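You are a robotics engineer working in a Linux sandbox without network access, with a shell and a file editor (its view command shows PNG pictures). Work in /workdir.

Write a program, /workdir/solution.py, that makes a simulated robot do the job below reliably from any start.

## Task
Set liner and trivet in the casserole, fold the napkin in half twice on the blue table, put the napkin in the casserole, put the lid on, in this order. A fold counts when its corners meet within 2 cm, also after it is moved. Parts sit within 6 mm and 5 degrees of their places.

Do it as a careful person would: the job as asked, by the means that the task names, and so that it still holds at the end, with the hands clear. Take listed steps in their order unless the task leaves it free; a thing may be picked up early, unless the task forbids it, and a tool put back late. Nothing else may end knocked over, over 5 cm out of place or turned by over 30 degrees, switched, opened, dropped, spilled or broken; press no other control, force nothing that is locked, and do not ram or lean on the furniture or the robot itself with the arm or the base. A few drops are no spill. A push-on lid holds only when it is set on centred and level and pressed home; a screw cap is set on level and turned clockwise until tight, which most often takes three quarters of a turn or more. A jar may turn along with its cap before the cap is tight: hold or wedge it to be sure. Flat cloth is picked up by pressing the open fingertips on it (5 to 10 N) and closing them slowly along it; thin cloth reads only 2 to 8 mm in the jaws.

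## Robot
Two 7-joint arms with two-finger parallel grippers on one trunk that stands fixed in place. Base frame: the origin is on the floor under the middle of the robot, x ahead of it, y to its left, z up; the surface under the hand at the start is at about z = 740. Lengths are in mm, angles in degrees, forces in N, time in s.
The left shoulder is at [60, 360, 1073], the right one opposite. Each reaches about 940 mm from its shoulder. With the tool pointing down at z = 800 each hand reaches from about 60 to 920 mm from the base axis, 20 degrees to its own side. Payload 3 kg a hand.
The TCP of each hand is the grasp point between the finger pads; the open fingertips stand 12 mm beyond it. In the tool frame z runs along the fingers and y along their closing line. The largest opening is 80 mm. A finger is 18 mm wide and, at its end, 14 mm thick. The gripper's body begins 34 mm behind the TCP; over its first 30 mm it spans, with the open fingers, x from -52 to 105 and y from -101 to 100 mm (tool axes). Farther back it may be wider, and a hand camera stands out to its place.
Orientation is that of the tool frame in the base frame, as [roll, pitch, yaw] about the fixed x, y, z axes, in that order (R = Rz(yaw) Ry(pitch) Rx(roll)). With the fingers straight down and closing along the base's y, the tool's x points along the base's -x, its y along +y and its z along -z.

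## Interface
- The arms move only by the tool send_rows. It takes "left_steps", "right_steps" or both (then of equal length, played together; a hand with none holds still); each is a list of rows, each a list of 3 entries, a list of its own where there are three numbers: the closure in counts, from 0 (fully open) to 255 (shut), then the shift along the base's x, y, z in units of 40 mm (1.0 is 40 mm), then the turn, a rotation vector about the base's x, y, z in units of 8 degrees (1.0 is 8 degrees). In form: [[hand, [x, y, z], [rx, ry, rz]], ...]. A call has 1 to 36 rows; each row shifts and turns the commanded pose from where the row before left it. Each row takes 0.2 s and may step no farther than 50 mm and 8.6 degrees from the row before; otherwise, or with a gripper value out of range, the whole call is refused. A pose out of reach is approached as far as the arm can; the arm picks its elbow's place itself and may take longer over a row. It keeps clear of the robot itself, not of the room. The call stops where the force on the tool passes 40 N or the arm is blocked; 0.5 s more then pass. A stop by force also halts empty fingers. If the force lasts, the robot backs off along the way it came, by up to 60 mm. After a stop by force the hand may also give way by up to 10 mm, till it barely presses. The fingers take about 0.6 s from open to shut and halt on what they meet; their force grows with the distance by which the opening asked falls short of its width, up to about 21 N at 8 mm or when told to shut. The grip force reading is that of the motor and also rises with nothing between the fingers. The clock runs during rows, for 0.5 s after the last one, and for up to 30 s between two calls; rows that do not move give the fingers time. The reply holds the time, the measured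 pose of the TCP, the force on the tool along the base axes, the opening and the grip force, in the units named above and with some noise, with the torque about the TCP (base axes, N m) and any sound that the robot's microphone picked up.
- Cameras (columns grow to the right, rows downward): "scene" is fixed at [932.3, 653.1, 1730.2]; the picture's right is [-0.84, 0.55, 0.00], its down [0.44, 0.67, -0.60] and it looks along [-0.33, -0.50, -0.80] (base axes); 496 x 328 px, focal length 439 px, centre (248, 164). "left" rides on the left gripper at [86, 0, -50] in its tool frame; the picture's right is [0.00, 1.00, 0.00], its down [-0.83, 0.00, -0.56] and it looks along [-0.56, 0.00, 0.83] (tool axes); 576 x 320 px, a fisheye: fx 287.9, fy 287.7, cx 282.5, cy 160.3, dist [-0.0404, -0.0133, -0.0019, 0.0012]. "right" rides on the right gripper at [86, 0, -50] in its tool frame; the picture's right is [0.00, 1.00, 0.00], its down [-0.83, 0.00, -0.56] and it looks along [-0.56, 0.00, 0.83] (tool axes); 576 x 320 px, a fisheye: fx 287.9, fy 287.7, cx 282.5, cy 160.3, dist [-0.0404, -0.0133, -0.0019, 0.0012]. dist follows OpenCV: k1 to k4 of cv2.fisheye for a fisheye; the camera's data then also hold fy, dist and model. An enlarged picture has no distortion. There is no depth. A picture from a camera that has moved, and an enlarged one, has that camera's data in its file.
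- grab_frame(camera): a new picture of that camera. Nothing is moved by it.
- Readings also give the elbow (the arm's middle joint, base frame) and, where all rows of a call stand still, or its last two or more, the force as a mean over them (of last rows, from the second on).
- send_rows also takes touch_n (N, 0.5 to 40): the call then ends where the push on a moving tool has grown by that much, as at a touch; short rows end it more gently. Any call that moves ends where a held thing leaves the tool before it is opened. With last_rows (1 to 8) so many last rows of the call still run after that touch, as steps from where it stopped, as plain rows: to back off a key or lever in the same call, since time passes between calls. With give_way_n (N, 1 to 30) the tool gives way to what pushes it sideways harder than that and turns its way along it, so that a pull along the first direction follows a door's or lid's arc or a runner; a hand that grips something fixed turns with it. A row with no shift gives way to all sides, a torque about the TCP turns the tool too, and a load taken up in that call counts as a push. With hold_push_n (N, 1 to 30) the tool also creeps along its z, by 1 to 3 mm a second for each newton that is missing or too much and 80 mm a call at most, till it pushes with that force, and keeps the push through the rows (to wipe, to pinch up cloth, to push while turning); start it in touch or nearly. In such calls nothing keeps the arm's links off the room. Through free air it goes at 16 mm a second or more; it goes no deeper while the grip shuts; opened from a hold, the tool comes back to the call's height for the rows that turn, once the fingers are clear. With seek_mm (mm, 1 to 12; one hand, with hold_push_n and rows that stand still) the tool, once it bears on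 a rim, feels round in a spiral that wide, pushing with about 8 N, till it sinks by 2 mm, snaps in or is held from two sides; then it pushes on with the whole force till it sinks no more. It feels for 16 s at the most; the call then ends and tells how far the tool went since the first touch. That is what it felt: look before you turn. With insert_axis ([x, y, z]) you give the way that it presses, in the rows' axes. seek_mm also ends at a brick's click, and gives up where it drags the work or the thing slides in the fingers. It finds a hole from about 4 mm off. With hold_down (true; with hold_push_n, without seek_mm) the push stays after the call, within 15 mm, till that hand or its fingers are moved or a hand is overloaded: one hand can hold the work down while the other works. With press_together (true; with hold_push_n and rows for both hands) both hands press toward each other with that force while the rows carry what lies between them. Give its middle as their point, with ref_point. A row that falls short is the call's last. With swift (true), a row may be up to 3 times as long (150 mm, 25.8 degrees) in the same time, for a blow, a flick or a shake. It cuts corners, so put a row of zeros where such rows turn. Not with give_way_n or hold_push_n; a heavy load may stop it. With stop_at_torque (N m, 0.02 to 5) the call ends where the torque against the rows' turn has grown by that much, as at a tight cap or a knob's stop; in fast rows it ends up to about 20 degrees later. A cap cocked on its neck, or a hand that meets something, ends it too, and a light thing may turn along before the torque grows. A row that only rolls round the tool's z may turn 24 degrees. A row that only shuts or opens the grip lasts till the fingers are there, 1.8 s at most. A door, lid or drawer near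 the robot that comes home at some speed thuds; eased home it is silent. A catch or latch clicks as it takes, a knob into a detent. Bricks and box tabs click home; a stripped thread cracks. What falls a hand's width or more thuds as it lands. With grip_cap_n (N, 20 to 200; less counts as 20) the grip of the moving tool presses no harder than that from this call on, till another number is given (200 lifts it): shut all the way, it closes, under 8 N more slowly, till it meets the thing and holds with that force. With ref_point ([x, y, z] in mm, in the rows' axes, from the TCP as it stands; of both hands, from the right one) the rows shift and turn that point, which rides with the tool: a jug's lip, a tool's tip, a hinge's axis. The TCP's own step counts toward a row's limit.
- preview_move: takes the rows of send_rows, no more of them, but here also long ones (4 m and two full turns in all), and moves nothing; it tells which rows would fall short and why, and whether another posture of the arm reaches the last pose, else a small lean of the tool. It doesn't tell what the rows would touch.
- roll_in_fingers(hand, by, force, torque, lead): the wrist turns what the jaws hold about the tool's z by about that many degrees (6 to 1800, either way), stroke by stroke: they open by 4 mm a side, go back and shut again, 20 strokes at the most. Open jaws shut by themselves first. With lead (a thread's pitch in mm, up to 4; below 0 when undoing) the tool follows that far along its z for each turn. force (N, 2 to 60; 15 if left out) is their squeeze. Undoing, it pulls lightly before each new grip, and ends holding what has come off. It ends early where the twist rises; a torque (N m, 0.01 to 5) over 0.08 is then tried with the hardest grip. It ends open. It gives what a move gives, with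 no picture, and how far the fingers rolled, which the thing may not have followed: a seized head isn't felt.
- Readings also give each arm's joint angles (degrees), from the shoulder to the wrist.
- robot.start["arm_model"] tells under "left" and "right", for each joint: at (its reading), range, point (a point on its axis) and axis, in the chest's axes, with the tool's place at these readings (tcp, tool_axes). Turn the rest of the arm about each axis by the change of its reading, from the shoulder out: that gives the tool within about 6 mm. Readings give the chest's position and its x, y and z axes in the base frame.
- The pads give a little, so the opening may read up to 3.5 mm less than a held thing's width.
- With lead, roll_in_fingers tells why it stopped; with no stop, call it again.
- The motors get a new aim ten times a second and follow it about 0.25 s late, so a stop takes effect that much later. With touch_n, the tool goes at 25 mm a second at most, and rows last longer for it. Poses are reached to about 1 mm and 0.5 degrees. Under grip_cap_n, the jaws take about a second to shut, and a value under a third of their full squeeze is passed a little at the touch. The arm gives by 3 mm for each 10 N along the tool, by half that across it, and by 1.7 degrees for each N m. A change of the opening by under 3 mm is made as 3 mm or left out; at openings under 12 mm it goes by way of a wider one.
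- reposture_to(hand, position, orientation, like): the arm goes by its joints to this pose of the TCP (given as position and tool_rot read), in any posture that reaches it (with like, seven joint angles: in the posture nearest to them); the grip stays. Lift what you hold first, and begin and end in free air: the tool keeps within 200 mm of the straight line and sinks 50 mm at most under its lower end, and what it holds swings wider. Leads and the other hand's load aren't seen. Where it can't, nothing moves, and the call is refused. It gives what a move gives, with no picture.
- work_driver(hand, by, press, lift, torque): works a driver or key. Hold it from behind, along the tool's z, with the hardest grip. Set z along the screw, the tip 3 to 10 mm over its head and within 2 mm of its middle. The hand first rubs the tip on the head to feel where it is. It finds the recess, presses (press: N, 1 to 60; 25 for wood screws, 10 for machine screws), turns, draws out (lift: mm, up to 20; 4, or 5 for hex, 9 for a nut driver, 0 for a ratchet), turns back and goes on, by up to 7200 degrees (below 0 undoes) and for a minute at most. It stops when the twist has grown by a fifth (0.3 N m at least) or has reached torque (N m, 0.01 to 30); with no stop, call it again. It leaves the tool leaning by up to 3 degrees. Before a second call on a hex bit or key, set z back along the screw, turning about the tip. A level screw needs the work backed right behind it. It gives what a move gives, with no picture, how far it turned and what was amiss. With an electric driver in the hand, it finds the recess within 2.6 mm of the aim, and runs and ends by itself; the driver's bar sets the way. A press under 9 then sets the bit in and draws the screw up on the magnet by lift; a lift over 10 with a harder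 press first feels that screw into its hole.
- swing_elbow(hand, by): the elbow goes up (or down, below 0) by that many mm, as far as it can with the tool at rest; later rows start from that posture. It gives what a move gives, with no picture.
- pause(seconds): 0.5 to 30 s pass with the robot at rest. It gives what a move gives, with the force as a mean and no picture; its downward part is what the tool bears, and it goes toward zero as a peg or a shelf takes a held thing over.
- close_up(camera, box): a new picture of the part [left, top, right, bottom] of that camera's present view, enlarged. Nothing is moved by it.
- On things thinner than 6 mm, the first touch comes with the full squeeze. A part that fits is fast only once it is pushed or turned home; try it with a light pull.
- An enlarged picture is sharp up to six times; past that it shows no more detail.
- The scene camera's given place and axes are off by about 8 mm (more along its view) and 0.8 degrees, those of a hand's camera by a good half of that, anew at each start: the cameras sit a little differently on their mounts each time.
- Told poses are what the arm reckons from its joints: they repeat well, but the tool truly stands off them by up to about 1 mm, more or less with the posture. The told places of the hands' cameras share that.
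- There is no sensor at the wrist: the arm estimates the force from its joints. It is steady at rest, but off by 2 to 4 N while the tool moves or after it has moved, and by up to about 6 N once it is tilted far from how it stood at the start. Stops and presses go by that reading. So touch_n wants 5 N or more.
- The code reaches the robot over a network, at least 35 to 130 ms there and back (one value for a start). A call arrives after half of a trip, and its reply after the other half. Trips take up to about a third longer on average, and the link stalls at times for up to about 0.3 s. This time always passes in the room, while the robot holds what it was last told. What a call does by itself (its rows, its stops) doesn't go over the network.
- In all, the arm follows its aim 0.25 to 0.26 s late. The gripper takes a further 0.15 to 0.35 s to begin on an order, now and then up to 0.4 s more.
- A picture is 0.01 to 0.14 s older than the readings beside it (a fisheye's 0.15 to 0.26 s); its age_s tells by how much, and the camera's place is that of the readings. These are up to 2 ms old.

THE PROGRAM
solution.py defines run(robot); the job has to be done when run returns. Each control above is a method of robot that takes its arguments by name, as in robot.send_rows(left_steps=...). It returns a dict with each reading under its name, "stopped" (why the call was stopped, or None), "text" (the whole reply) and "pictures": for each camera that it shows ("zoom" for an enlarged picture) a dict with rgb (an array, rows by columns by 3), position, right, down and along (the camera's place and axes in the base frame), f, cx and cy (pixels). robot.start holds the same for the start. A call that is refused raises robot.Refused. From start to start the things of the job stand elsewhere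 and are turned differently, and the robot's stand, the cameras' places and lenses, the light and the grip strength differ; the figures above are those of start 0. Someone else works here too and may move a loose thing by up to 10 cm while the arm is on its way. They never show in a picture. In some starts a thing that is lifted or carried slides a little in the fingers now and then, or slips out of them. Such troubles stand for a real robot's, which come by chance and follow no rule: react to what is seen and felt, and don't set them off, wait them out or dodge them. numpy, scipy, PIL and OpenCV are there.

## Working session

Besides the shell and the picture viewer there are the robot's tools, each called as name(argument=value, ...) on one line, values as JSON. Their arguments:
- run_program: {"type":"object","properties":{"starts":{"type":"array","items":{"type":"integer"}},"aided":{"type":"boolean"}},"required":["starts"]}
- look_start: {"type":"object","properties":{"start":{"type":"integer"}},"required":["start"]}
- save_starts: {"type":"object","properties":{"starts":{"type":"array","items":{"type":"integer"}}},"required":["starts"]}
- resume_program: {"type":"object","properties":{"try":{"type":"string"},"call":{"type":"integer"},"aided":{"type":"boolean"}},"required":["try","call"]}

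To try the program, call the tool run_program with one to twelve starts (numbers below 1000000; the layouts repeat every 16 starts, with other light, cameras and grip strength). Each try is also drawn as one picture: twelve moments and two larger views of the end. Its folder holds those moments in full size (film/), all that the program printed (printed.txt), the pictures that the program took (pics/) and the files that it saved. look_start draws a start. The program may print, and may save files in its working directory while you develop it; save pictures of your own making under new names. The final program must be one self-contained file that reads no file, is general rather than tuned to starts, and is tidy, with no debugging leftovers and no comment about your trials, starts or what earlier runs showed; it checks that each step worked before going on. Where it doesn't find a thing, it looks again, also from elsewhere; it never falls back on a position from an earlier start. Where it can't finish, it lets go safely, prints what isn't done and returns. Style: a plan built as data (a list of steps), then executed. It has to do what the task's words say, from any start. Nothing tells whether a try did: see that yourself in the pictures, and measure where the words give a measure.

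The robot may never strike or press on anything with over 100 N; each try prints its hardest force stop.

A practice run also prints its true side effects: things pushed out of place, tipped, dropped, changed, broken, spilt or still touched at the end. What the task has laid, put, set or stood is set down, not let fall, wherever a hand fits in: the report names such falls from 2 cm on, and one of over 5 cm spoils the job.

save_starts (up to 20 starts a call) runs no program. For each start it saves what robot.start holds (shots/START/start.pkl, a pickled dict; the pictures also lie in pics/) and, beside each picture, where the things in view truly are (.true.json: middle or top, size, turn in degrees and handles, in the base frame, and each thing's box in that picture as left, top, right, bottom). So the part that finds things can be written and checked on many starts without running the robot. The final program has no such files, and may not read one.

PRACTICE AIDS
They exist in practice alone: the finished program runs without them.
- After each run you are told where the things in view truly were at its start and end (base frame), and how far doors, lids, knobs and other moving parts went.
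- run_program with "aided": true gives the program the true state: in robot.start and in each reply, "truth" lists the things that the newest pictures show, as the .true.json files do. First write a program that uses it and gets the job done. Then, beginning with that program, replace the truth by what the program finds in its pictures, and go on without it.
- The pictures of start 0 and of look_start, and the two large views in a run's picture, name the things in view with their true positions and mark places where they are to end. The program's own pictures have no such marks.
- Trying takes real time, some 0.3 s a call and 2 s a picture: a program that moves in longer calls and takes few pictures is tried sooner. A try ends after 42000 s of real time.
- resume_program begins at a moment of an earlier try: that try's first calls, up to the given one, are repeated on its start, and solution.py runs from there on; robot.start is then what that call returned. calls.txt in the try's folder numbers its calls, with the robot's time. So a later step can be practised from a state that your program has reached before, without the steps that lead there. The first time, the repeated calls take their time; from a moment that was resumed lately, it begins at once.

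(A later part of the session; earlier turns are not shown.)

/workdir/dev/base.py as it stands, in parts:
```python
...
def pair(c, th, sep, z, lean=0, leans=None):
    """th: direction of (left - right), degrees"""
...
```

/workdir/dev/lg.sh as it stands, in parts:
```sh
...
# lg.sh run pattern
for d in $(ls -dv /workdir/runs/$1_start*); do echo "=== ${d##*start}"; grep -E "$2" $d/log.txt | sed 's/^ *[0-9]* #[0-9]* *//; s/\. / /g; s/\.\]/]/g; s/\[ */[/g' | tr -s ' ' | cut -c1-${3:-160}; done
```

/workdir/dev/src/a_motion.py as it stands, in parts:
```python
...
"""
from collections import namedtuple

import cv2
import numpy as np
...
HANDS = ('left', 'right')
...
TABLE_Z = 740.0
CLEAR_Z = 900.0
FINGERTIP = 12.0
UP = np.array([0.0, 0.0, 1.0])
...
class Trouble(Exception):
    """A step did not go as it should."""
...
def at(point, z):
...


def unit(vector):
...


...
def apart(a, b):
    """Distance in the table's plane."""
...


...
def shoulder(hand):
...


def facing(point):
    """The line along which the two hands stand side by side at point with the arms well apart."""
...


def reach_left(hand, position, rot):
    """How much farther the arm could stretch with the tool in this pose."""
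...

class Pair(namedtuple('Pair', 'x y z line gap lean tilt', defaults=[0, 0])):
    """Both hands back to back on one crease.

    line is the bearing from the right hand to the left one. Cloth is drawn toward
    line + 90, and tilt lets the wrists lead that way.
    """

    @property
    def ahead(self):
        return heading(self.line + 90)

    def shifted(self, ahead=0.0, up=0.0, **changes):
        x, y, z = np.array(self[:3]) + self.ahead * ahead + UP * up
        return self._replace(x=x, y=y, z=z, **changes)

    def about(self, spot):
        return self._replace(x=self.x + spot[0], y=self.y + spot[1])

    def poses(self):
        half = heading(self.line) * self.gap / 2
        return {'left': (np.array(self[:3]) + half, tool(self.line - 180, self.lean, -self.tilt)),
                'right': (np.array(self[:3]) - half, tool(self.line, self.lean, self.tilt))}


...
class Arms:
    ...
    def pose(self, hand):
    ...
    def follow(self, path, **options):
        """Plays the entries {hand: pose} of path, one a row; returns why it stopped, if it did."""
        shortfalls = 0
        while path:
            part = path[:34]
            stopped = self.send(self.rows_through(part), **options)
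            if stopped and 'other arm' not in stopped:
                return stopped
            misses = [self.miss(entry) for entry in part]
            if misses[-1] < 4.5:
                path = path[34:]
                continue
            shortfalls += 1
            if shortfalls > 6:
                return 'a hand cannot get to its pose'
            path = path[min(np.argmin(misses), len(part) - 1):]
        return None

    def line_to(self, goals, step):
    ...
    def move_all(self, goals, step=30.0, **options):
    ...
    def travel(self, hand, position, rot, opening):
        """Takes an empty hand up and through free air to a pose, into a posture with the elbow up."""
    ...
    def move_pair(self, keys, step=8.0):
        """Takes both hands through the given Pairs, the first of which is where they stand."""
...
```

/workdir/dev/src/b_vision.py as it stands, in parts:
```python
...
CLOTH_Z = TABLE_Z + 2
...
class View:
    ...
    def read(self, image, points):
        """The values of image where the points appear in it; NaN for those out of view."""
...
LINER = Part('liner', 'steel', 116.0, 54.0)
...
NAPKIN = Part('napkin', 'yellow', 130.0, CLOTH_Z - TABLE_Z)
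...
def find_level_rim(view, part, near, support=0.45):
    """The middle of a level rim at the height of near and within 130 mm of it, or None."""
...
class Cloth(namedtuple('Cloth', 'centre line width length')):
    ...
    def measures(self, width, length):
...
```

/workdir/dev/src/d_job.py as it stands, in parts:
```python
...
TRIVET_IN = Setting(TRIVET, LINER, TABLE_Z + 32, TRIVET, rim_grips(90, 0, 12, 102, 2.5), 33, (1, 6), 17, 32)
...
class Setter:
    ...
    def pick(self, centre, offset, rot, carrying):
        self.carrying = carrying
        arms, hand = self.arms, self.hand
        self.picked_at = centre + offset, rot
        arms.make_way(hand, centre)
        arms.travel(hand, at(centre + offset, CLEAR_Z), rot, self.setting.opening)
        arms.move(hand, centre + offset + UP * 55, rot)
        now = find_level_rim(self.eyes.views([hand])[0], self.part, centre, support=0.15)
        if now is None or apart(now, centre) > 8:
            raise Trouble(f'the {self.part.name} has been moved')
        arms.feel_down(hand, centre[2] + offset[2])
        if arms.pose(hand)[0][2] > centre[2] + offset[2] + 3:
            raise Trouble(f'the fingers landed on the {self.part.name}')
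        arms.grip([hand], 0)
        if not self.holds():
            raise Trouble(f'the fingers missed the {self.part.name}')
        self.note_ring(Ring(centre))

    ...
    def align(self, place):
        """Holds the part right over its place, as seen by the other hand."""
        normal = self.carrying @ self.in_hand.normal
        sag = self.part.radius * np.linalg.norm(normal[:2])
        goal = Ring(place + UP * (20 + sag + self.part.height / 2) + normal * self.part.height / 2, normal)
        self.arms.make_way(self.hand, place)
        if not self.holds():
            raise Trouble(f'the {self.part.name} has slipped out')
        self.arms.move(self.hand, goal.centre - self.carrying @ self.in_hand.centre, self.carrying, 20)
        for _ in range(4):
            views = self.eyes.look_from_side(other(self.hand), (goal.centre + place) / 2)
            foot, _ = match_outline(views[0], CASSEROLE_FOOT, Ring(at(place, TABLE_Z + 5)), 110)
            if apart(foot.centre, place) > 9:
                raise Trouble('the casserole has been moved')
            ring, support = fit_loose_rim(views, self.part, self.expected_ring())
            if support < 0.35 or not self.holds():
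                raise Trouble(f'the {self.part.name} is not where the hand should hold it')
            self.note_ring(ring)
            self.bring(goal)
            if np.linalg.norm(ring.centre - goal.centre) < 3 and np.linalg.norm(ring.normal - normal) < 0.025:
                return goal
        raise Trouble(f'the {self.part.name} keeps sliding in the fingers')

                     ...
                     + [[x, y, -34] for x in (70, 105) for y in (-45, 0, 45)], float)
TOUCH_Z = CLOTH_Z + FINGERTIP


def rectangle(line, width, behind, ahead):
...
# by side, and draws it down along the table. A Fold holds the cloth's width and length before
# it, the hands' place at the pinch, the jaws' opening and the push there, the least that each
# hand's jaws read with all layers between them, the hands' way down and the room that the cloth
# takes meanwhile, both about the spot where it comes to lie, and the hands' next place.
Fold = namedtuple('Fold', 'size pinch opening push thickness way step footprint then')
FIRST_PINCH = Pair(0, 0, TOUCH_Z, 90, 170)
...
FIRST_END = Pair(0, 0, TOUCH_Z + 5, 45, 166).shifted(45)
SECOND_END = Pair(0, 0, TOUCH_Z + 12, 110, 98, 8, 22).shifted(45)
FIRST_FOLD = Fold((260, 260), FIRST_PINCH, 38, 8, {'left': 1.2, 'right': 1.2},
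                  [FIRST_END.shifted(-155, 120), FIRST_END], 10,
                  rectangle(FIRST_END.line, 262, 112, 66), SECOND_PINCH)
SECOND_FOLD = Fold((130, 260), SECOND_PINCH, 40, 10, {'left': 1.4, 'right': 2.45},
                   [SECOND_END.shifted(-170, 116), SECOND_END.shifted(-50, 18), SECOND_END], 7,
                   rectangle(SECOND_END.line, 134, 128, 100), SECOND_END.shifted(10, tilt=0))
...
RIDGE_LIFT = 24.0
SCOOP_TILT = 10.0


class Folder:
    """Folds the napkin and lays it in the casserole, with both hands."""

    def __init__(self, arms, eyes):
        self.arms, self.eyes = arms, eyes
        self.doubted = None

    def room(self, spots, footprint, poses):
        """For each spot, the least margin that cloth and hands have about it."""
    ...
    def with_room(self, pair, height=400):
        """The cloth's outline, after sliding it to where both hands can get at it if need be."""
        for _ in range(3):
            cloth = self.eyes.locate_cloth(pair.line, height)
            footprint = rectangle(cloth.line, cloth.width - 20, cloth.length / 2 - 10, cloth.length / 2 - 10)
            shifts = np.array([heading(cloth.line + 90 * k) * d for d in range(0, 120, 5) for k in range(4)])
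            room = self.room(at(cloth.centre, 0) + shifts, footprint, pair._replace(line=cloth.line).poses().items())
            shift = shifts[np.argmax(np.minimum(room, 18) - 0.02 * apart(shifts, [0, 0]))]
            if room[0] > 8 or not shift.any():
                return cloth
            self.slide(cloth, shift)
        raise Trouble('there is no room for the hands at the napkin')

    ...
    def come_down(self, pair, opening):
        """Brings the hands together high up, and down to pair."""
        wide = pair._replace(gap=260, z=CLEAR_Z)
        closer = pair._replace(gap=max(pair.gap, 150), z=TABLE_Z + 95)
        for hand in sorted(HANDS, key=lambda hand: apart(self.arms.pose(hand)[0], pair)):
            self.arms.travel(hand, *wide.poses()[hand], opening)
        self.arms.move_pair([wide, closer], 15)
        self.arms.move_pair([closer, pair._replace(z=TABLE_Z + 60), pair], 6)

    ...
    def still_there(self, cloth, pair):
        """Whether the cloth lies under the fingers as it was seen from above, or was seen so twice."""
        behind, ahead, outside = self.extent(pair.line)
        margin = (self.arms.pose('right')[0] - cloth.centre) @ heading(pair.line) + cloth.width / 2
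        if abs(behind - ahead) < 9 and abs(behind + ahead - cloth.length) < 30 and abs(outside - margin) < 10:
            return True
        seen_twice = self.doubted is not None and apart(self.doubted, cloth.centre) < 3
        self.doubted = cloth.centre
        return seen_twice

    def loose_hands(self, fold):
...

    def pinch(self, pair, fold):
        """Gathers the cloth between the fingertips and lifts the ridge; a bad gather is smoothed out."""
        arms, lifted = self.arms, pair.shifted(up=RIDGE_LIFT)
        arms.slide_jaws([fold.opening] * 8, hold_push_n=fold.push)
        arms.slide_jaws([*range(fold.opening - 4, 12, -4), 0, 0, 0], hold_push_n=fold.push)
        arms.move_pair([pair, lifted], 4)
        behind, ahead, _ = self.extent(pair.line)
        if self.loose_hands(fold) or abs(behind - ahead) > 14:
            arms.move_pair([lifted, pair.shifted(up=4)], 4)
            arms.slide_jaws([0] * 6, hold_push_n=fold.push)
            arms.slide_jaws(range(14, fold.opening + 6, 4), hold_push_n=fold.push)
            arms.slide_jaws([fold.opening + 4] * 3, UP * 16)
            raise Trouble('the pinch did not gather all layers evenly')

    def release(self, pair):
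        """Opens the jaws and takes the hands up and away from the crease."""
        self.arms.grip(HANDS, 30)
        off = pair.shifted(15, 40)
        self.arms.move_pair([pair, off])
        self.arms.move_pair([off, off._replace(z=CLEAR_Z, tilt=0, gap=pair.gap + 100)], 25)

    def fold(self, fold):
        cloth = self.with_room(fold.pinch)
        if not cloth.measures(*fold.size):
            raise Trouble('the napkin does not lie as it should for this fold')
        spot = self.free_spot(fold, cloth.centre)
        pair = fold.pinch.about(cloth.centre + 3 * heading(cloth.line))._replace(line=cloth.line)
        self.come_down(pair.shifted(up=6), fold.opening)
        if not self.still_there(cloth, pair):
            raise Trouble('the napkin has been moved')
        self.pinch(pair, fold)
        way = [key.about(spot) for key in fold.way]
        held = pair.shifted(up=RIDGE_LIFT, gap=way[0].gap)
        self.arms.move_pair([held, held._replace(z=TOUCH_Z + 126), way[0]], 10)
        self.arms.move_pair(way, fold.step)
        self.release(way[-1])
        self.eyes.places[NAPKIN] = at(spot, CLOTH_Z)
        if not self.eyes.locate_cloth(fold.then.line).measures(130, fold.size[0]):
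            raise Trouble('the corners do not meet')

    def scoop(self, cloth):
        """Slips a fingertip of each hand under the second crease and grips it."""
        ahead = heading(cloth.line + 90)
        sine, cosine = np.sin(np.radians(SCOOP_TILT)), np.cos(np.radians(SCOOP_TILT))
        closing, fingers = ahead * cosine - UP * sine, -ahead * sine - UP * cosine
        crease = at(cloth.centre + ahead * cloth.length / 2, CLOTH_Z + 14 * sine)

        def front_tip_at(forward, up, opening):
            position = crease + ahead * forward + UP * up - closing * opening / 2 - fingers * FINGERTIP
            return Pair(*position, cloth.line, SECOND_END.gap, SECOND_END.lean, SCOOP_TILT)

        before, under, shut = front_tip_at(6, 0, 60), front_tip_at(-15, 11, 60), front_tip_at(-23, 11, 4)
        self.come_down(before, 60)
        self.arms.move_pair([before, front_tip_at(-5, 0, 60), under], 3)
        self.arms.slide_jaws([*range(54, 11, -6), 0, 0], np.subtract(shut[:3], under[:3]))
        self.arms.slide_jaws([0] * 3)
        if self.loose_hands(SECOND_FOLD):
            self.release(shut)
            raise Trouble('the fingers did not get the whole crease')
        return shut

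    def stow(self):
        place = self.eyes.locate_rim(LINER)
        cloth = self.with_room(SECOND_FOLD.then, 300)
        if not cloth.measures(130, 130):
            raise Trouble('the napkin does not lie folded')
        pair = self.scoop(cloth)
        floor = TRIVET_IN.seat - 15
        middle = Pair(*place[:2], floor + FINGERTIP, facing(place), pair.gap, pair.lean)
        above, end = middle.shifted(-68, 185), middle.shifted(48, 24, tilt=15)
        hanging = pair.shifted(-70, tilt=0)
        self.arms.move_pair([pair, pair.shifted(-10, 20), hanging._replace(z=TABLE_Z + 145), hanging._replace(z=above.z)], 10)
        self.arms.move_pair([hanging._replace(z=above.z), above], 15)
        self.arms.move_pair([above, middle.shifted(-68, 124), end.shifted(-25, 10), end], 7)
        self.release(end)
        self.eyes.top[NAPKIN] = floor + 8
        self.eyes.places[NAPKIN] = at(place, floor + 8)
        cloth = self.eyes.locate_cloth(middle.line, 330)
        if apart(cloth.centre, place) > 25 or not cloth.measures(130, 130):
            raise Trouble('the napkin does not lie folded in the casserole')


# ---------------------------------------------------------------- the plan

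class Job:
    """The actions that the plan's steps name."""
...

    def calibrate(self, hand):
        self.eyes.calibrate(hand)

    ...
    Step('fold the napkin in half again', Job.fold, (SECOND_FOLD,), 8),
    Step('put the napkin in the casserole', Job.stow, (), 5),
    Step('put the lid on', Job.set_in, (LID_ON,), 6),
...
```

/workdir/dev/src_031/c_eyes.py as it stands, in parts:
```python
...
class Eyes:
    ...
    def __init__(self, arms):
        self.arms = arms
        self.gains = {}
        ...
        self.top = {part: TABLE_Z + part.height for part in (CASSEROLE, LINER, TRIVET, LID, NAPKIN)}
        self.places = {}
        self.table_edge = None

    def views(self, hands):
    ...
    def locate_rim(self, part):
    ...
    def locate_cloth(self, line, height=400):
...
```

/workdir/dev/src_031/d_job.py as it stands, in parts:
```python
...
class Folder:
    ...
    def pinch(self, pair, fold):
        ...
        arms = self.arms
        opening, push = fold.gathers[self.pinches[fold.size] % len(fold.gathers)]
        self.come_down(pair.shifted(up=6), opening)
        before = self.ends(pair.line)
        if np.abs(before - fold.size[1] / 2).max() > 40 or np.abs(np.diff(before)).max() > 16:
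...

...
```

```bash
cd /workdir/runs; c(){ sed 's/^ *[0-9]* #[0-9]* *//; s/\. / /g; s/\.\]/]/g; s/\[ */[/g' | tr -s ' ' | cut -c1-170; }; echo 029_9; awk '/== fold the napkin in half$/{p=1} p' 029_start9/log.txt | c | uniq | head -12; cd ../dev; for r in 030 031 032 033 034; do grep -E "STOP|SHORT" ../runs/${r}_start*/log.txt | sed 's/.*runs.//; s/.log.txt: *[0-9]* #[0-9]* *//; s/row [0-9]*//g; s/; the comm.*//; s/; short.*//' | cut -c1-120 | sort | uniq -c; done
```

```text
029_9
== fold the napkin in half
cloth [571 137] line 93.6 256x252 box [-130 130 -129 130] own [[129,130],[-130,125],[-128,-127],[130,-129]] S 363 top 7.0
slid [-1.6 25 ]
cloth [570 160] line 93.5 256x252 box [-130 130 -130 129] own [[129,129],[-130,125],[-128,-127],[130,-130]] S 364 top 4.0
SHORT right row 3 (row 3: joint 1 at its end (1 is at the shoulder); short by 11.0 mm and 0.0 degrees)
SHORT right row 1 (row 1: joint 1 at its end (1 is at the shoulder); short by 10.0 mm and 0.0 degrees)
SHORT right row 1 (row 1: joint 1 at its end (1 is at the shoulder); short by 9.0 mm and 0.0 degrees)
SHORT right row 1 (row 1: joint 1 at its end (1 is at the shoulder); short by 8.0 mm and 0.0 degrees)
SHORT right row 1 (row 1: joint 1 at its end (1 is at the shoulder); short by 7.0 mm and 0.0 degrees)
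!! trouble
cloth [571 160] line 93.6 256x253 box [-130 130 -130 130] own [[129,130],[-130,126],[-129,-126],[130,-130]] S 364 top 4.0
SHORT right row 3 (row 3: joint 1, 2 at its end (1 is at the shoulder); short by 9.0 mm and 0.0 degrees)
      4 030_start10SHORT left   (: the arm would meet the other arm
      1 030_start14SHORT right   (: the arm would meet the other arm
      1 030_start14STOP stopped in  (left hand): the arm was blocked (arm near the other arm)
      1 030_start3SHORT left   (: the arm would meet the other arm
      1 030_start8SHORT left   (: the arm would meet the other arm
      5 031_start0STOP stopped in  (left hand): the arm was blocked (arm near the other arm)
      1 031_start0STOP stopped in  (right hand): the held thing left the tool
     13 031_start13STOP stopped in  (left hand): the arm was blocked (arm near the other arm)
      1 031_start13STOP stopped in  (left hand): the force on the tool passed its limit at 46 N (the readings are from after the
      1 031_start14STOP stopped in  (right hand): the force on the tool passed its limit at 40 N (the readings are from after th
      1 031_start15STOP stopped in  (left hand): the arm was blocked (arm near the other arm)
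      1 031_start15STOP stopped in  (left hand): the arm was blocked (forearm on the other arm)
     43 031_start1SHORT left   (: the arm would meet the other arm
     42 031_start1SHORT right   (: the arm would meet the other arm
      2 031_start2STOP stopped in  (left hand): the arm was blocked (arm near the other arm)
      2 031_start3SHORT left   (: the arm would meet the other arm
      1 031_start9STOP stopped in  (right hand): the held thing left the tool
      1 032_start8SHORT left   (: the arm would meet the other arm
      1 032_start9STOP stopped in  (left hand): the arm was blocked (arm near the other arm)
      1 033_start10SHORT left   (: the arm would meet the other arm
      1 033_start10STOP stopped in  (right hand): the force on the tool passed its limit at 40 N (the readings are from after th
      1 033_start11SHORT left   (: the arm would meet the other arm
      1 033_start13STOP stopped in  (left hand): the force on the tool passed its limit at 47 N (the readings are from after the
      1 033_start15STOP stopped (left hand): the held thing left the tool
      2 033_start15STOP stopped in  (left hand): the held thing left the tool
      1 033_start1SHORT left   (: the arm would meet the other arm
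     11 033_start5STOP stopped in  (left hand): the arm was blocked (arm near the other arm)
      2 033_start6SHORT left   (: the arm would meet the other arm
      2 033_start7STOP stopped in  (left hand): the arm was blocked (arm near the other arm)
     27 034_start0SHORT left   (: joint 5, 6 at its end (1 is at the shoulder)
      2 034_start0STOP stopped in  (left hand): the held thing left the tool
      6 034_start10SHORT left   (: the arm would meet the other arm
      1 034_start11STOP stopped in  (right hand): the held thing left the tool
      1 034_start15SHORT left   (: the arm would meet the other arm
      1 034_start15STOP stopped in  (right hand): the held thing left the tool
      1 034_start3SHORT left   (: the arm would meet the other arm
      3 034_start6SHORT left   (: the arm would meet the other arm
      5 034_start6STOP stopped in  (left hand): the arm was blocked (arm near the other arm)
      2 034_start6STOP stopped in  (left hand): the arm was blocked (forearm on the other arm)
      2 034_start6STOP stopped in  (right hand): the held thing left the tool
```

```bash
cd /workdir/runs; for s in 030_start10 030_start14 030_start3 030_start8 031_start3 032_start8 032_start9 033_start1 033_start10 033_start11 033_start6 034_start3 034_start15 034_start10; do echo "$s: $(awk '/==/{st=$0; sub(/.*== /,"",st)} / cloth /{c=$4" "$5" "$6" "$7} / extent| scoop| release/{ph=$3} /meet the other|near the other/{print st"|"c"|"ph"|"$4,$5,$6,$(NF-4)}' $s/log.txt | head -2 | tr '\n' ';')"; done
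```

```text
030_start10: trial|[566. 85.] line 135.0|release|left row 4 4.0;trial|[566. 85.] line 135.0|release|left row 3 5.0;
030_start14: again|[523. 255.] line 43.8|release|right row 5 5.0;again|[518. 257.] line 41.9|release|stopped in row 349.0,;
030_start3: trial|[534. 137.] line 134.2|release|left row 6 5.0;
030_start8: trial|[499. 71.] line 134.8|release|left row 4 5.0;
031_start3: fold the napkin in half again|[521. 143.] line 135.3|release|left row 1 5.0;fold the napkin in half again|[521. 143.] line 135.3|release|left row 1 4.0;
032_start8: ||release|left row 4 6.0;
032_start9: ||release|stopped in row 188.8,;
033_start1: fold the napkin in half again|[525. 107.] line 135.0|release|left row 5 6.0;
033_start10: fold the napkin in half again|[566. 92.] line 134.9|release|left row 4 4.0;
033_start11: fold the napkin in half again|[511. 137.] line 135.5|release|left row 6 4.0;
033_start6: fold the napkin in half again|[525. 147.] line 135.4|release|left row 6 5.0;fold the napkin in half again|[525. 147.] line 135.4|release|left row 1 6.0;
034_start3: fold the napkin in half again|[524. 128.] line 133.8|extent|left row 6 4.0;
034_start15: put the napkin in the casserole|[535. 212.] line 108.3|scoop|left row 25 6.0;
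034_start10: put the napkin in the casserole|[567. 103.] line 108.2|scoop|left row 26 10.0;put the napkin in the casserole|[567. 103.] line 108.2|scoop|left row 1 3.0;
```

```bash
cd /workdir/dev; cp -r src src_034; cat > /tmp/ed.py <<'E'
import re
def sub(f, a, b):
    s = open(f).read(); assert s.count(a) == 1, (f, a, s.count(a)); open(f, 'w').write(s.replace(a, b))
A, C, D = 'src/a_motion.py', 'src/c_eyes.py', 'src/d_job.py'
sub(A, "from collections import namedtuple\n", "from collections import namedtuple\nfrom itertools import cycle\n")
sub(A, '''class Pair(namedtuple(''', '''def uncramped(hand, position, rot):
    """The pose, moved out from the shoulder if the arm would be tightly folded in it."""
    outward = unit(at(position - shoulder(hand), 0))
    return position + outward * max(reach_left(hand, position, rot) - 360, 0), rot


class Pair(namedtuple(''')
sub(A, '''            if shortfalls > 6:
                return 'a hand cannot get to its pose'
            path = path[min(np.argmin(misses), len(part) - 1):]
''', '''            if shortfalls > 9:
                return 'a hand cannot get to its pose'
            path = path[min(np.argmin(misses) + shortfalls // 3, len(part) - 1):]
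''')
sub(C, '''        self.places = {}
''', '''        self.places = {}
        self.doubted = {}
''')
sub(C, '''    def calibrate(self, hand):''', '''    def seen_twice(self, part, centre):
        """Notes a place that a close look did not bear out; tells whether it was the same last time."""
        last, self.doubted[part] = self.doubted.get(part), centre
        return last is not None and apart(last, centre) < 3

    def calibrate(self, hand):''')
sub(D, '''        if now is None or apart(now, centre) > 8:
''', '''        if (now is None or apart(now, centre) > 8) and not self.eyes.seen_twice(self.part, centre):
''')
sub(D, "place + UP * (20 + sag + self.part.height / 2) + normal * self.part.height / 2, normal)", "place + UP * (20 + sag) + normal * self.part.height, normal)")
sub(D, '''# it, the hands' place at the pinch, the jaws' opening and the push there, the least that each
# hand's jaws read with all layers between them, the hands' way down and the room that the cloth
# takes meanwhile, both about the spot where it comes to lie, and the hands' next place.
Fold = namedtuple('Fold', 'size pinch opening push thickness way step footprint then')''',
'''# it, the hands' place at the pinch, the jaws' openings to try there and the push, the least that
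# each hand's jaws read with all layers between them, the hands' way down and the room that the
# cloth takes meanwhile, both about the spot where it comes to lie, and the hands' next place.
Fold = namedtuple('Fold', 'size pinch openings push thickness way step footprint then')''')
sub(D, "TOUCH_Z + 12, 110, 98, 8, 22)", "TOUCH_Z + 12, 100, 98, 8, 22)")
sub(D, "FIRST_PINCH, 38, 8,", "FIRST_PINCH, (38, 42, 35), 8,")
sub(D, "SECOND_PINCH, 40, 10,", "SECOND_PINCH, (42, 40, 46), 10,")
sub(D, '''SCOOP_TILT = 10.0
''', '''SCOOP_TILT = 10.0

# How far a fingertip is slipped under the folded napkin and how high it lifts the crease, try by try.
SCOOPS = [(15, 11), (19, 15), (12, 8)]
''')
sub(D, '''        self.doubted = None

''', '''        self.openings = {fold.size: cycle(fold.openings) for fold in (FIRST_FOLD, SECOND_FOLD)}
        self.scoops = cycle(SCOOPS)
        self.lifted_for = None
        self.stowed_at = None

''')
sub(D, "for d in range(0, 120, 5) for k in range(4)]", "for d in (0, *range(30, 120, 5)) for k in range(4)]")
sub(D, '''        wide = pair._replace(gap=260, z=CLEAR_Z)
''', '''        wide = pair._replace(gap=260, z=CLEAR_Z, tilt=0)
''')
sub(D, '''            self.arms.travel(hand, *wide.poses()[hand], opening)
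        self.arms.move_pair([wide, closer], 15)
''', '''            self.arms.travel(hand, *uncramped(hand, *wide.poses()[hand]), opening)
        self.arms.move_all(closer.poses(), 12)
''')
sub(D, '''        if abs(behind - ahead) < 9 and abs(behind + ahead - cloth.length) < 30 and abs(outside - margin) < 10:
            return True
        seen_twice = self.doubted is not None and apart(self.doubted, cloth.centre) < 3
        self.doubted = cloth.centre
        return seen_twice
''', '''        as_seen = abs(behind - ahead) < 9 and abs(behind + ahead - cloth.length) < 30 and abs(outside - margin) < 10
        return as_seen or self.eyes.seen_twice(NAPKIN, cloth.centre)
''')
sub(D, '''    def pinch(self, pair, fold):''', '''    def pinch(self, pair, fold, opening):''')
s = open(D).read().replace('fold.opening ', 'opening ').replace('fold.opening]', 'opening]').replace('fold.opening)', 'opening)'); open(D, 'w').write(s)
sub(D, '''    def release(self, pair):''', '''    def carry(self, keys, step):
        """Takes the held cloth through keys; where the arms cannot, they lower it as far as it goes."""
        try:
            self.arms.move_pair(keys, step)
        except Trouble:
            poses = {hand: self.arms.pose(hand) for hand in HANDS}
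            low = {hand: (at(position, min(position[2], TOUCH_Z + 12)), rot) for hand, (position, rot) in poses.items()}
            self.arms.follow(self.arms.line_to(low, 5), touch_n=6)
            raise

    def release(self, pair):''')
sub(D, '''    def fold(self, fold):
        cloth = self.with_room(fold.pinch)
''', '''    def folded(self, fold):
        return self.eyes.locate_cloth(fold.then.line).measures(130, fold.size[0])

    def fold(self, fold):
        if self.lifted_for is fold and self.folded(fold):
            return
        cloth = self.with_room(fold.pinch)
''')
sub(D, '''        self.come_down(pair.shifted(up=6), opening)
''', '''        opening = next(self.openings[fold.size])
        self.come_down(pair.shifted(up=6), opening)
''')
sub(D, '''        self.pinch(pair, fold)
''', '''        self.pinch(pair, fold, opening)
        self.lifted_for, self.eyes.places[NAPKIN] = fold, at(spot, CLOTH_Z)
''')
sub(D, '''        self.arms.move_pair([held, held._replace(z=TOUCH_Z + 126), way[0]], 10)
        self.arms.move_pair(way, fold.step)
        self.release(way[-1])
        self.eyes.places[NAPKIN] = at(spot, CLOTH_Z)
        if not self.eyes.locate_cloth(fold.then.line).measures(130, fold.size[0]):
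''', '''        self.carry([held, held._replace(z=TOUCH_Z + 126), way[0]], 10)
        self.carry(way, fold.step)
        self.release(way[-1])
        if not self.folded(fold):
''')
sub(D, '''        before, under, shut = front_tip_at(6, 0, 60), front_tip_at(-15, 11, 60), front_tip_at(-23, 11, 4)
''', '''        depth, lift = next(self.scoops)
        before, under, shut = front_tip_at(6, 0, 60), front_tip_at(-depth, lift, 60), front_tip_at(-depth - 8, lift, 4)
''')
s = open(D).read()
a = s.index("    def stow(self):\n        place"); b = s.index("\n\n# ---------------------------------------------------------------- the plan")
s = s[:a] + '''    def bring_over_casserole(self, pair):
        """Carries the napkin to hang over the casserole; gives the hands' place at the trivet's middle."""
        place, high = self.eyes.places[LINER], TRIVET_FLOOR + FINGERTIP + 185
        hanging = pair.shifted(-70, tilt=0, z=high)
        self.carry([pair, pair.shifted(-10, 20), hanging._replace(z=TABLE_Z + 145), hanging], 10)
        for _ in range(3):
            middle = Pair(*place[:2], TRIVET_FLOOR + FINGERTIP, facing(place), pair.gap, pair.lean)
            above = middle.shifted(-68, z=high)
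            self.carry([hanging, above], 15)
            now = find_level_rim(self.eyes.views(['right'])[0], LINER, place, support=0.3)
            if now is None or apart(now, place) < 6:
                break
            hanging, place = above, now
        return middle, above

    def lay_in_casserole(self):
        self.eyes.locate_rim(LINER)
        cloth = self.with_room(SECOND_FOLD.then, 300)
        if not cloth.measures(130, 130):
            raise Trouble('the napkin does not lie folded')
        middle, above = self.bring_over_casserole(self.scoop(cloth))
        end = middle.shifted(48, 24, tilt=15)
        self.carry([above, middle.shifted(-68, 124), end.shifted(-25, 10), end], 7)
        self.stowed_at = middle
        self.eyes.top[NAPKIN] = TRIVET_FLOOR + 8
        self.eyes.places[NAPKIN] = at(middle, self.eyes.top[NAPKIN])
        self.release(end)

    def stow(self):
        if self.stowed_at is None:
            self.lay_in_casserole()
        cloth = self.eyes.locate_cloth(self.stowed_at.line, 330)
        if apart(cloth.centre, self.stowed_at) > 25 or not cloth.measures(130, 130):
            raise Trouble('the napkin does not lie folded in the casserole')
''' + s[b:]
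s = s.replace("TOUCH_Z = CLOTH_Z + FINGERTIP\n", "TOUCH_Z = CLOTH_Z + FINGERTIP\nTRIVET_FLOOR = TRIVET_IN.seat - 15\n")
s = s.replace("Job.stow, (), 5)", "Job.stow, (), 7)")
open(D, 'w').write(s)
sub(A, '''        x, y, z = np.array(self[:3]) + self.ahead * ahead + UP * up
        return self._replace(x=x, y=y, z=z, **changes)
''', '''        x, y, z = np.array(self[:3]) + self.ahead * ahead + UP * up
        return self._replace(x=x, y=y, z=z)._replace(**changes)
''')
E
python3 /tmp/ed.py && ./build.sh dev && grep -n "opening" src/d_job.py | head -40
```

```text
1248 /workdir/solution.py
23:# it to be so, the grips to choose from, the jaws' opening before, on and after the part, and how
27:Setting = namedtuple('Setting', 'part into seat mark grips opening held release drop')
101:        arms.travel(hand, at(centre + offset, CLEAR_Z), rot, self.setting.opening)
196:# it, the hands' place at the pinch, the jaws' openings to try there and the push, the least that
199:Fold = namedtuple('Fold', 'size pinch openings push thickness way step footprint then')
223:        self.openings = {fold.size: cycle(fold.openings) for fold in (FIRST_FOLD, SECOND_FOLD)}
272:    def come_down(self, pair, opening):
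277:            self.arms.travel(hand, *uncramped(hand, *wide.poses()[hand]), opening)
297:    def pinch(self, pair, fold, opening):
300:        arms.slide_jaws([opening] * 8, hold_push_n=fold.push)
301:        arms.slide_jaws([*range(opening - 4, 12, -4), 0, 0, 0], hold_push_n=fold.push)
307:            arms.slide_jaws(range(14, opening + 6, 4), hold_push_n=fold.push)
308:            arms.slide_jaws([opening + 4] * 3, UP * 16)
339:        opening = next(self.openings[fold.size])
340:        self.come_down(pair.shifted(up=6), opening)
343:        self.pinch(pair, fold, opening)
360:        def front_tip_at(forward, up, opening):
361:            position = crease + ahead * forward + UP * up - closing * opening / 2 - fingers * FINGERTIP
```

run_program(starts=[100,101,102,103,104,105,106,107,108,109,110,111], aided=true)

```text
start 100: the program ran to its end; ended at 457 s after 253 calls; force stops 0; side effects: none; picture: runs/035_start100/film.png
truly, at the start (base frame, mm): casserole middle [492.0, -195.0, 768.0], turned -94.0 degrees; steel liner middle [550.0, -504.0, 767.0], turned 64.0 degrees; steel trivet middle [501.0, 405.0, 750.0], turned -61.0 degrees; napkin middle [520.0, 88.0, 741.0], its own corners [[384.0, 208.0, 741.0], [405.0, -50.0, 743.0], [656.0, -33.0, 743.0], [642.0, 225.0, 742.0]], 100% lying open; blue table top [700.0, -50.0, 740.0], turned -90.0 degrees; casserole top [492.0, -195.0, 756.0], turned -94.0 degrees; casserole lid middle [867.0, 42.0, 763.0], turned 65.0 degrees
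truly, at the end (base frame, mm): casserole middle [490.0, -194.0, 768.0], turned -94.0 degrees; blue table top [700.0, -50.0, 740.0], turned -90.0 degrees; casserole lid middle [490.0, -191.0, 817.0], turned 65.0 degrees
Done.

start 101: the program ran to its end; ended at 515 s after 294 calls; force stops 0; side effects: none; picture: runs/035_start101/film.png
truly, at the start (base frame, mm): casserole middle [504.0, -244.0, 768.0], turned 90.0 degrees; steel liner middle [544.0, -521.0, 767.0], turned -10.0 degrees; steel trivet middle [439.0, 422.0, 750.0], turned -20.0 degrees; napkin middle [520.0, 88.0, 741.0], its own corners [[384.0, 208.0, 741.0], [405.0, -50.0, 743.0], [656.0, -33.0, 743.0], [642.0, 225.0, 742.0]], 100% lying open; blue table top [700.0, -50.0, 740.0], turned -90.0 degrees; casserole top [504.0, -244.0, 756.0], turned 90.0 degrees; casserole lid middle [821.0, 22.0, 763.0], turned -107.0 degrees
truly, at the end (base frame, mm): casserole middle [504.0, -243.0, 768.0], turned 90.0 degrees; steel liner middle [502.0, -242.0, 775.0], turned -7.0 degrees; steel trivet middle [502.0, -242.0, 762.0], turned -23.0 degrees; napkin middle [502.0, -246.0, 758.0], its own corners [[539.0, -325.0, 758.0], [538.0, -324.0, 757.0], [534.0, -324.0, 757.0], [539.0, -325.0, 759.0]], 26% lying open; blue table top [700.0, -50.0, 740.0], turned -90.0 degrees; casserole lid middle [503.0, -241.0, 817.0], turned -106.0 degrees
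set the liner in the casserole: the liner has been moved
Done.

start 102: the program ran to its end; ended at 495 s after 270 calls; force stops 0; side effects: none; picture: runs/035_start102/film.png
truly, at the start (base frame, mm): casserole middle [582.0, -172.0, 768.0], turned -90.0 degrees; steel liner middle [608.0, -474.0, 767.0], turned -161.0 degrees; steel trivet middle [627.0, 426.0, 750.0], turned 124.0 degrees; napkin middle [520.0, 138.0, 741.0], its own corners [[384.0, 258.0, 741.0], [405.0, 0.0, 743.0], [656.0, 17.0, 743.0], [642.0, 275.0, 742.0]], 100% lying open; blue table top [700.0, 0.0, 740.0], turned -90.0 degrees; casserole top [582.0, -172.0, 756.0], turned -90.0 degrees; casserole lid middle [879.0, 20.0, 763.0], turned -102.0 degrees
truly, at the end (base frame, mm): casserole middle [581.0, -171.0, 768.0], turned -89.0 degrees; steel liner middle [580.0, -170.0, 775.0], turned -157.0 degrees; steel trivet middle [580.0, -170.0, 762.0], turned 127.0 degrees; napkin middle [579.0, -170.0, 759.0], its own corners [[625.0, -245.0, 759.0], [625.0, -240.0, 757.0], [620.0, -243.0, 757.0], [628.0, -246.0, 761.0]], 27% lying open; blue table top [700.0, 0.0, 740.0], turned -90.0 degrees; casserole lid middle [581.0, -169.0, 817.0], turned -101.0 degrees
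Done.

start 103: the program ran to its end; ended at 469 s after 258 calls; force stops 0; side effects: none; picture: runs/035_start103/film.png
truly, at the start (base frame, mm): casserole middle [624.0, -67.0, 768.0], turned -89.0 degrees; steel liner middle [652.0, -337.0, 767.0], turned -5.0 degrees; steel trivet middle [688.0, 542.0, 750.0], turned 50.0 degrees; napkin middle [620.0, 238.0, 741.0], its own corners [[484.0, 358.0, 741.0], [505.0, 100.0, 743.0], [756.0, 117.0, 743.0], [742.0, 375.0, 742.0]], 100% lying open; blue table top [800.0, 100.0, 740.0], turned -90.0 degrees; casserole top [624.0, -67.0, 756.0], turned -89.0 degrees; casserole lid middle [902.0, 143.0, 763.0], turned 88.0 degrees
truly, at the end (base frame, mm): casserole middle [623.0, -66.0, 768.0], turned -89.0 degrees; steel liner middle [623.0, -64.0, 775.0], turned -8.0 degrees; blue table top [800.0, 100.0, 740.0], turned -90.0 degrees; casserole lid middle [623.0, -64.0, 817.0], turned 88.0 degrees
Done.

start 104: the program ran to its end; ended at 543 s after 284 calls; force stops 0; side effects: none; picture: runs/035_start104/film.png
truly, at the start (base frame, mm): casserole middle [494.0, -245.0, 768.0], turned -91.0 degrees; steel liner middle [493.0, -565.0, 767.0], turned -121.0 degrees; steel trivet middle [643.0, 386.0, 750.0], turned 94.0 degrees; napkin middle [482.0, 34.0, 741.0], its own corners [[349.0, 157.0, 741.0], [363.0, -101.0, 742.0], [615.0, -90.0, 743.0], [607.0, 168.0, 742.0]], 100% lying open; blue table top [700.0, -100.0, 740.0], turned -90.0 degrees; casserole top [494.0, -245.0, 756.0], turned -91.0 degrees; casserole lid middle [822.0, 41.0, 763.0], turned 1.0 degrees
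truly, at the end (base frame, mm): casserole middle [494.0, -245.0, 768.0], turned -91.0 degrees; steel liner middle [494.0, -244.0, 775.0], turned -121.0 degrees; napkin middle [489.0, -246.0, 759.0], its own corners [[525.0, -326.0, 758.0], [525.0, -322.0, 757.0], [523.0, -324.0, 757.0], [518.0, -318.0, 770.0]], 27% lying open; blue table top [700.0, -100.0, 740.0], turned -90.0 degrees; casserole lid middle [494.0, -243.0, 817.0], turned 1.0 degrees
put the lid on: the lid caught on the way down
Done.

start 105: the program ran to its end; ended at 484 s after 263 calls; force stops 0; side effects: none; picture: runs/035_start105/film.png
truly, at the start (base frame, mm): casserole middle [550.0, -176.0, 768.0], turned 177.0 degrees; steel liner middle [523.0, -487.0, 767.0], turned -179.0 degrees; steel trivet middle [671.0, 474.0, 750.0], turned 165.0 degrees; napkin middle [570.0, 138.0, 741.0], its own corners [[434.0, 258.0, 741.0], [455.0, 0.0, 743.0], [706.0, 17.0, 743.0], [692.0, 275.0, 742.0]], 100% lying open; blue table top [750.0, 0.0, 740.0], turned -90.0 degrees; casserole top [550.0, -176.0, 756.0], turned 177.0 degrees; casserole lid middle [912.0, -101.0, 763.0], turned 67.0 degrees
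truly, at the end (base frame, mm): casserole middle [550.0, -176.0, 768.0], turned 177.0 degrees; steel liner middle [550.0, -176.0, 775.0], turned -179.0 degrees; steel trivet middle [551.0, -175.0, 762.0], turned 165.0 degrees; blue table top [750.0, 0.0, 740.0], turned -90.0 degrees; casserole lid middle [550.0, -177.0, 817.0], turned 67.0 degrees
Done.

start 106: the program ran to its end; ended at 528 s after 301 calls; force stops 6, the hardest at 55 N; side effects: none; picture: runs/035_start106/film.png
truly, at the start (base frame, mm): casserole middle [542.0, -234.0, 768.0], turned -91.0 degrees; steel liner middle [536.0, -524.0, 767.0], turned 17.0 degrees; steel trivet middle [589.0, 376.0, 750.0], turned 124.0 degrees; napkin middle [559.0, 81.0, 741.0], its own corners [[430.0, 209.0, 741.0], [436.0, -50.0, 742.0], [688.0, -47.0, 743.0], [688.0, 211.0, 742.0]], 100% lying open; blue table top [750.0, -50.0, 740.0], turned -90.0 degrees; casserole top [542.0, -234.0, 756.0], turned -91.0 degrees; casserole lid middle [897.0, -172.0, 763.0], turned 137.0 degrees
truly, at the end (base frame, mm): casserole middle [571.0, -234.0, 768.0], turned -91.0 degrees; steel liner middle [572.0, -234.0, 775.0], turned 17.0 degrees; steel trivet middle [572.0, -235.0, 762.0], turned 126.0 degrees; napkin middle [622.0, -253.0, 762.0], its own corners [[606.0, -310.0, 757.0], [603.0, -308.0, 757.0], [595.0, -311.0, 757.0], [605.0, -314.0, 758.0]], 17% lying open; blue table top [750.0, -50.0, 740.0], turned -90.0 degrees; casserole top [571.0, -234.0, 756.0], turned -91.0 degrees; casserole lid middle [897.0, -172.0, 763.0], turned 137.0 degrees
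put the napkin in the casserole: a hand cannot get to its pose
put the napkin in the casserole: stopped in row 2 (right hand): the force on the tool passed its limit at 50 N (the readings are from after the stop); the commanded pose is now the measured one
put the napkin in the casserole: stopped in row 11 (right hand): the force on the tool passed its limit at 46 N (the readings are from after the stop); the commanded pose is now the measured one
put the napkin in the casserole: stopped in row 11 (right hand): the force on the tool passed its limit at 55 N (the readings are from after the stop); the commanded pose is now the measured one
put the napkin in the casserole: stopped in row 11 (right hand): the force on the tool passed its limit at 40 N (the readings are from after the stop); the commanded pose is now the measured one
put the napkin in the casserole: stopped in row 11 (right hand): the force on the tool passed its limit at 40 N (the readings are from after the stop); the commanded pose is now the measured one
put the napkin in the casserole: stopped in row 11 (right hand): the force on the tool passed its limit at 49 N (the readings are from after the stop); the commanded pose is now the measured one
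Not done: put the napkin in the casserole; put the lid on

start 107: the program ran to its end; ended at 527 s after 307 calls; force stops 1, the hardest at 40 N; side effects: none; picture: runs/035_start107/film.png
truly, at the start (base frame, mm): casserole middle [508.0, -188.0, 768.0], turned -93.0 degrees; steel liner middle [588.0, -511.0, 767.0], turned -61.0 degrees; steel trivet middle [541.0, 359.0, 750.0], turned 6.0 degrees; napkin middle [487.0, 113.0, 741.0], its own corners [[347.0, 228.0, 741.0], [376.0, -29.0, 742.0], [627.0, -3.0, 743.0], [604.0, 254.0, 742.0]], 100% lying open; blue table top [700.0, -50.0, 740.0], turned -90.0 degrees; casserole top [508.0, -188.0, 756.0], turned -93.0 degrees; casserole lid middle [828.0, -72.0, 763.0], turned -113.0 degrees
truly, at the end (base frame, mm): casserole middle [534.0, -177.0, 768.0], turned -95.0 degrees; steel liner middle [534.0, -175.0, 775.0], turned -68.0 degrees; steel trivet middle [535.0, -175.0, 762.0], turned 8.0 degrees; blue table top [700.0, -50.0, 740.0], turned -90.0 degrees; casserole lid middle [535.0, -175.0, 817.0], turned -113.0 degrees
set the liner in the casserole: the liner is not seated
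set the liner in the casserole: the liner has been moved
Done.

start 108: the program ran to its end; ended at 767 s after 391 calls; force stops 0; side effects: none; picture: runs/035_start108/film.png
truly, at the start (base frame, mm): casserole middle [582.0, -53.0, 768.0], turned -93.0 degrees; steel liner middle [595.0, -346.0, 767.0], turned -103.0 degrees; steel trivet middle [665.0, 528.0, 750.0], turned 135.0 degrees; napkin middle [494.0, 243.0, 741.0], its own corners [[365.0, 370.0, 741.0], [371.0, 112.0, 742.0], [623.0, 115.0, 743.0], [623.0, 373.0, 742.0]], 100% lying open; blue table top [700.0, 100.0, 740.0], turned -90.0 degrees; casserole top [582.0, -53.0, 756.0], turned -93.0 degrees; casserole lid middle [894.0, 166.0, 763.0], turned 124.0 degrees
truly, at the end (base frame, mm): casserole middle [582.0, -53.0, 768.0], turned -93.0 degrees; blue table top [700.0, 100.0, 740.0], turned -90.0 degrees; casserole lid middle [581.0, -53.0, 817.0], turned 124.0 degrees
fold the napkin in half again: the pinch did not gather all layers evenly
fold the napkin in half again: the pinch did not gather all layers evenly
fold the napkin in half again: the pinch did not gather all layers evenly
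fold the napkin in half again: the pinch did not gather all layers evenly
fold the napkin in half again: the pinch did not gather all layers evenly
fold the napkin in half again: a hand cannot get to its pose
Done.

start 109: the program ran to its end; ended at 627 s after 327 calls; force stops 0; side effects: none; picture: runs/035_start109/film.png
truly, at the start (base frame, mm): casserole middle [542.0, -111.0, 768.0], turned -93.0 degrees; steel liner middle [550.0, -446.0, 767.0], turned -87.0 degrees; steel trivet middle [540.0, 488.0, 750.0], turned -117.0 degrees; napkin middle [483.0, 177.0, 741.0], its own corners [[342.0, 292.0, 741.0], [372.0, 35.0, 741.0], [622.0, 61.0, 743.0], [599.0, 318.0, 742.0]], 100% lying open; blue table top [700.0, 50.0, 740.0], turned -90.0 degrees; casserole top [542.0, -111.0, 756.0], turned -93.0 degrees; casserole lid middle [855.0, 178.0, 763.0], turned 23.0 degrees
truly, at the end (base frame, mm): casserole middle [540.0, -111.0, 768.0], turned -94.0 degrees; steel liner middle [540.0, -110.0, 775.0], turned -83.0 degrees; blue table top [700.0, 50.0, 740.0], turned -90.0 degrees; casserole lid middle [540.0, -109.0, 817.0], turned 23.0 degrees
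fold the napkin in half again: the pinch did not gather all layers evenly
put the napkin in the casserole: a hand cannot get to its pose
Done.

start 110: the program ran to its end; ended at 624 s after 383 calls; force stops 0; side effects: none; picture: runs/035_start110/film.png
truly, at the start (base frame, mm): casserole middle [563.0, -42.0, 768.0], turned -86.0 degrees; steel liner middle [593.0, -367.0, 767.0], turned 60.0 degrees; steel trivet middle [511.0, 587.0, 750.0], turned 79.0 degrees; napkin middle [545.0, 233.0, 741.0], its own corners [[408.0, 352.0, 741.0], [431.0, 94.0, 742.0], [682.0, 113.0, 743.0], [666.0, 371.0, 742.0]], 100% lying open; blue table top [750.0, 100.0, 740.0], turned -90.0 degrees; casserole top [563.0, -42.0, 756.0], turned -86.0 degrees; casserole lid middle [882.0, 107.0, 763.0], turned -92.0 degrees
truly, at the end (base frame, mm): casserole middle [565.0, -42.0, 768.0], turned -86.0 degrees; steel liner middle [565.0, -42.0, 775.0], turned 61.0 degrees; steel trivet middle [565.0, -43.0, 762.0], turned 82.0 degrees; napkin middle [526.0, 269.0, 744.0], its own corners [[601.0, 223.0, 741.0], [597.0, 224.0, 741.0], [566.0, 212.0, 741.0], [601.0, 221.0, 744.0]], 26% lying open; blue table top [750.0, 100.0, 740.0], turned -90.0 degrees; casserole top [565.0, -42.0, 756.0], turned -86.0 degrees; casserole lid middle [882.0, 107.0, 763.0], turned -92.0 degrees
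put the napkin in the casserole: a hand cannot get to its pose
put the napkin in the casserole: a hand cannot get to its pose
put the napkin in the casserole: a hand cannot get to its pose
put the napkin in the casserole: a hand cannot get to its pose
put the napkin in the casserole: a hand cannot get to its pose
put the napkin in the casserole: a hand cannot get to its pose
put the napkin in the casserole: a hand cannot get to its pose
Not done: put the napkin in the casserole; put the lid on

start 111: the program ran to its end; ended at 470 s after 260 calls; force stops 0; side effects: none; picture: runs/035_start111/film.png
truly, at the start (base frame, mm): casserole middle [499.0, -134.0, 768.0], turned 11.0 degrees; steel liner middle [487.0, -423.0, 767.0], turned 179.0 degrees; steel trivet middle [630.0, 499.0, 750.0], turned 116.0 degrees; napkin middle [520.0, 188.0, 741.0], its own corners [[384.0, 308.0, 741.0], [405.0, 50.0, 743.0], [656.0, 67.0, 743.0], [642.0, 325.0, 742.0]], 100% lying open; blue table top [700.0, 50.0, 740.0], turned -90.0 degrees; casserole top [499.0, -134.0, 756.0], turned 11.0 degrees; casserole lid middle [850.0, 70.0, 763.0], turned 177.0 degrees
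truly, at the end (base frame, mm): casserole middle [499.0, -134.0, 768.0], turned 11.0 degrees; steel liner middle [499.0, -133.0, 775.0], turned 179.0 degrees; blue table top [700.0, 50.0, 740.0], turned -90.0 degrees; casserole lid middle [499.0, -132.0, 817.0], turned 176.0 degrees
Done.
```

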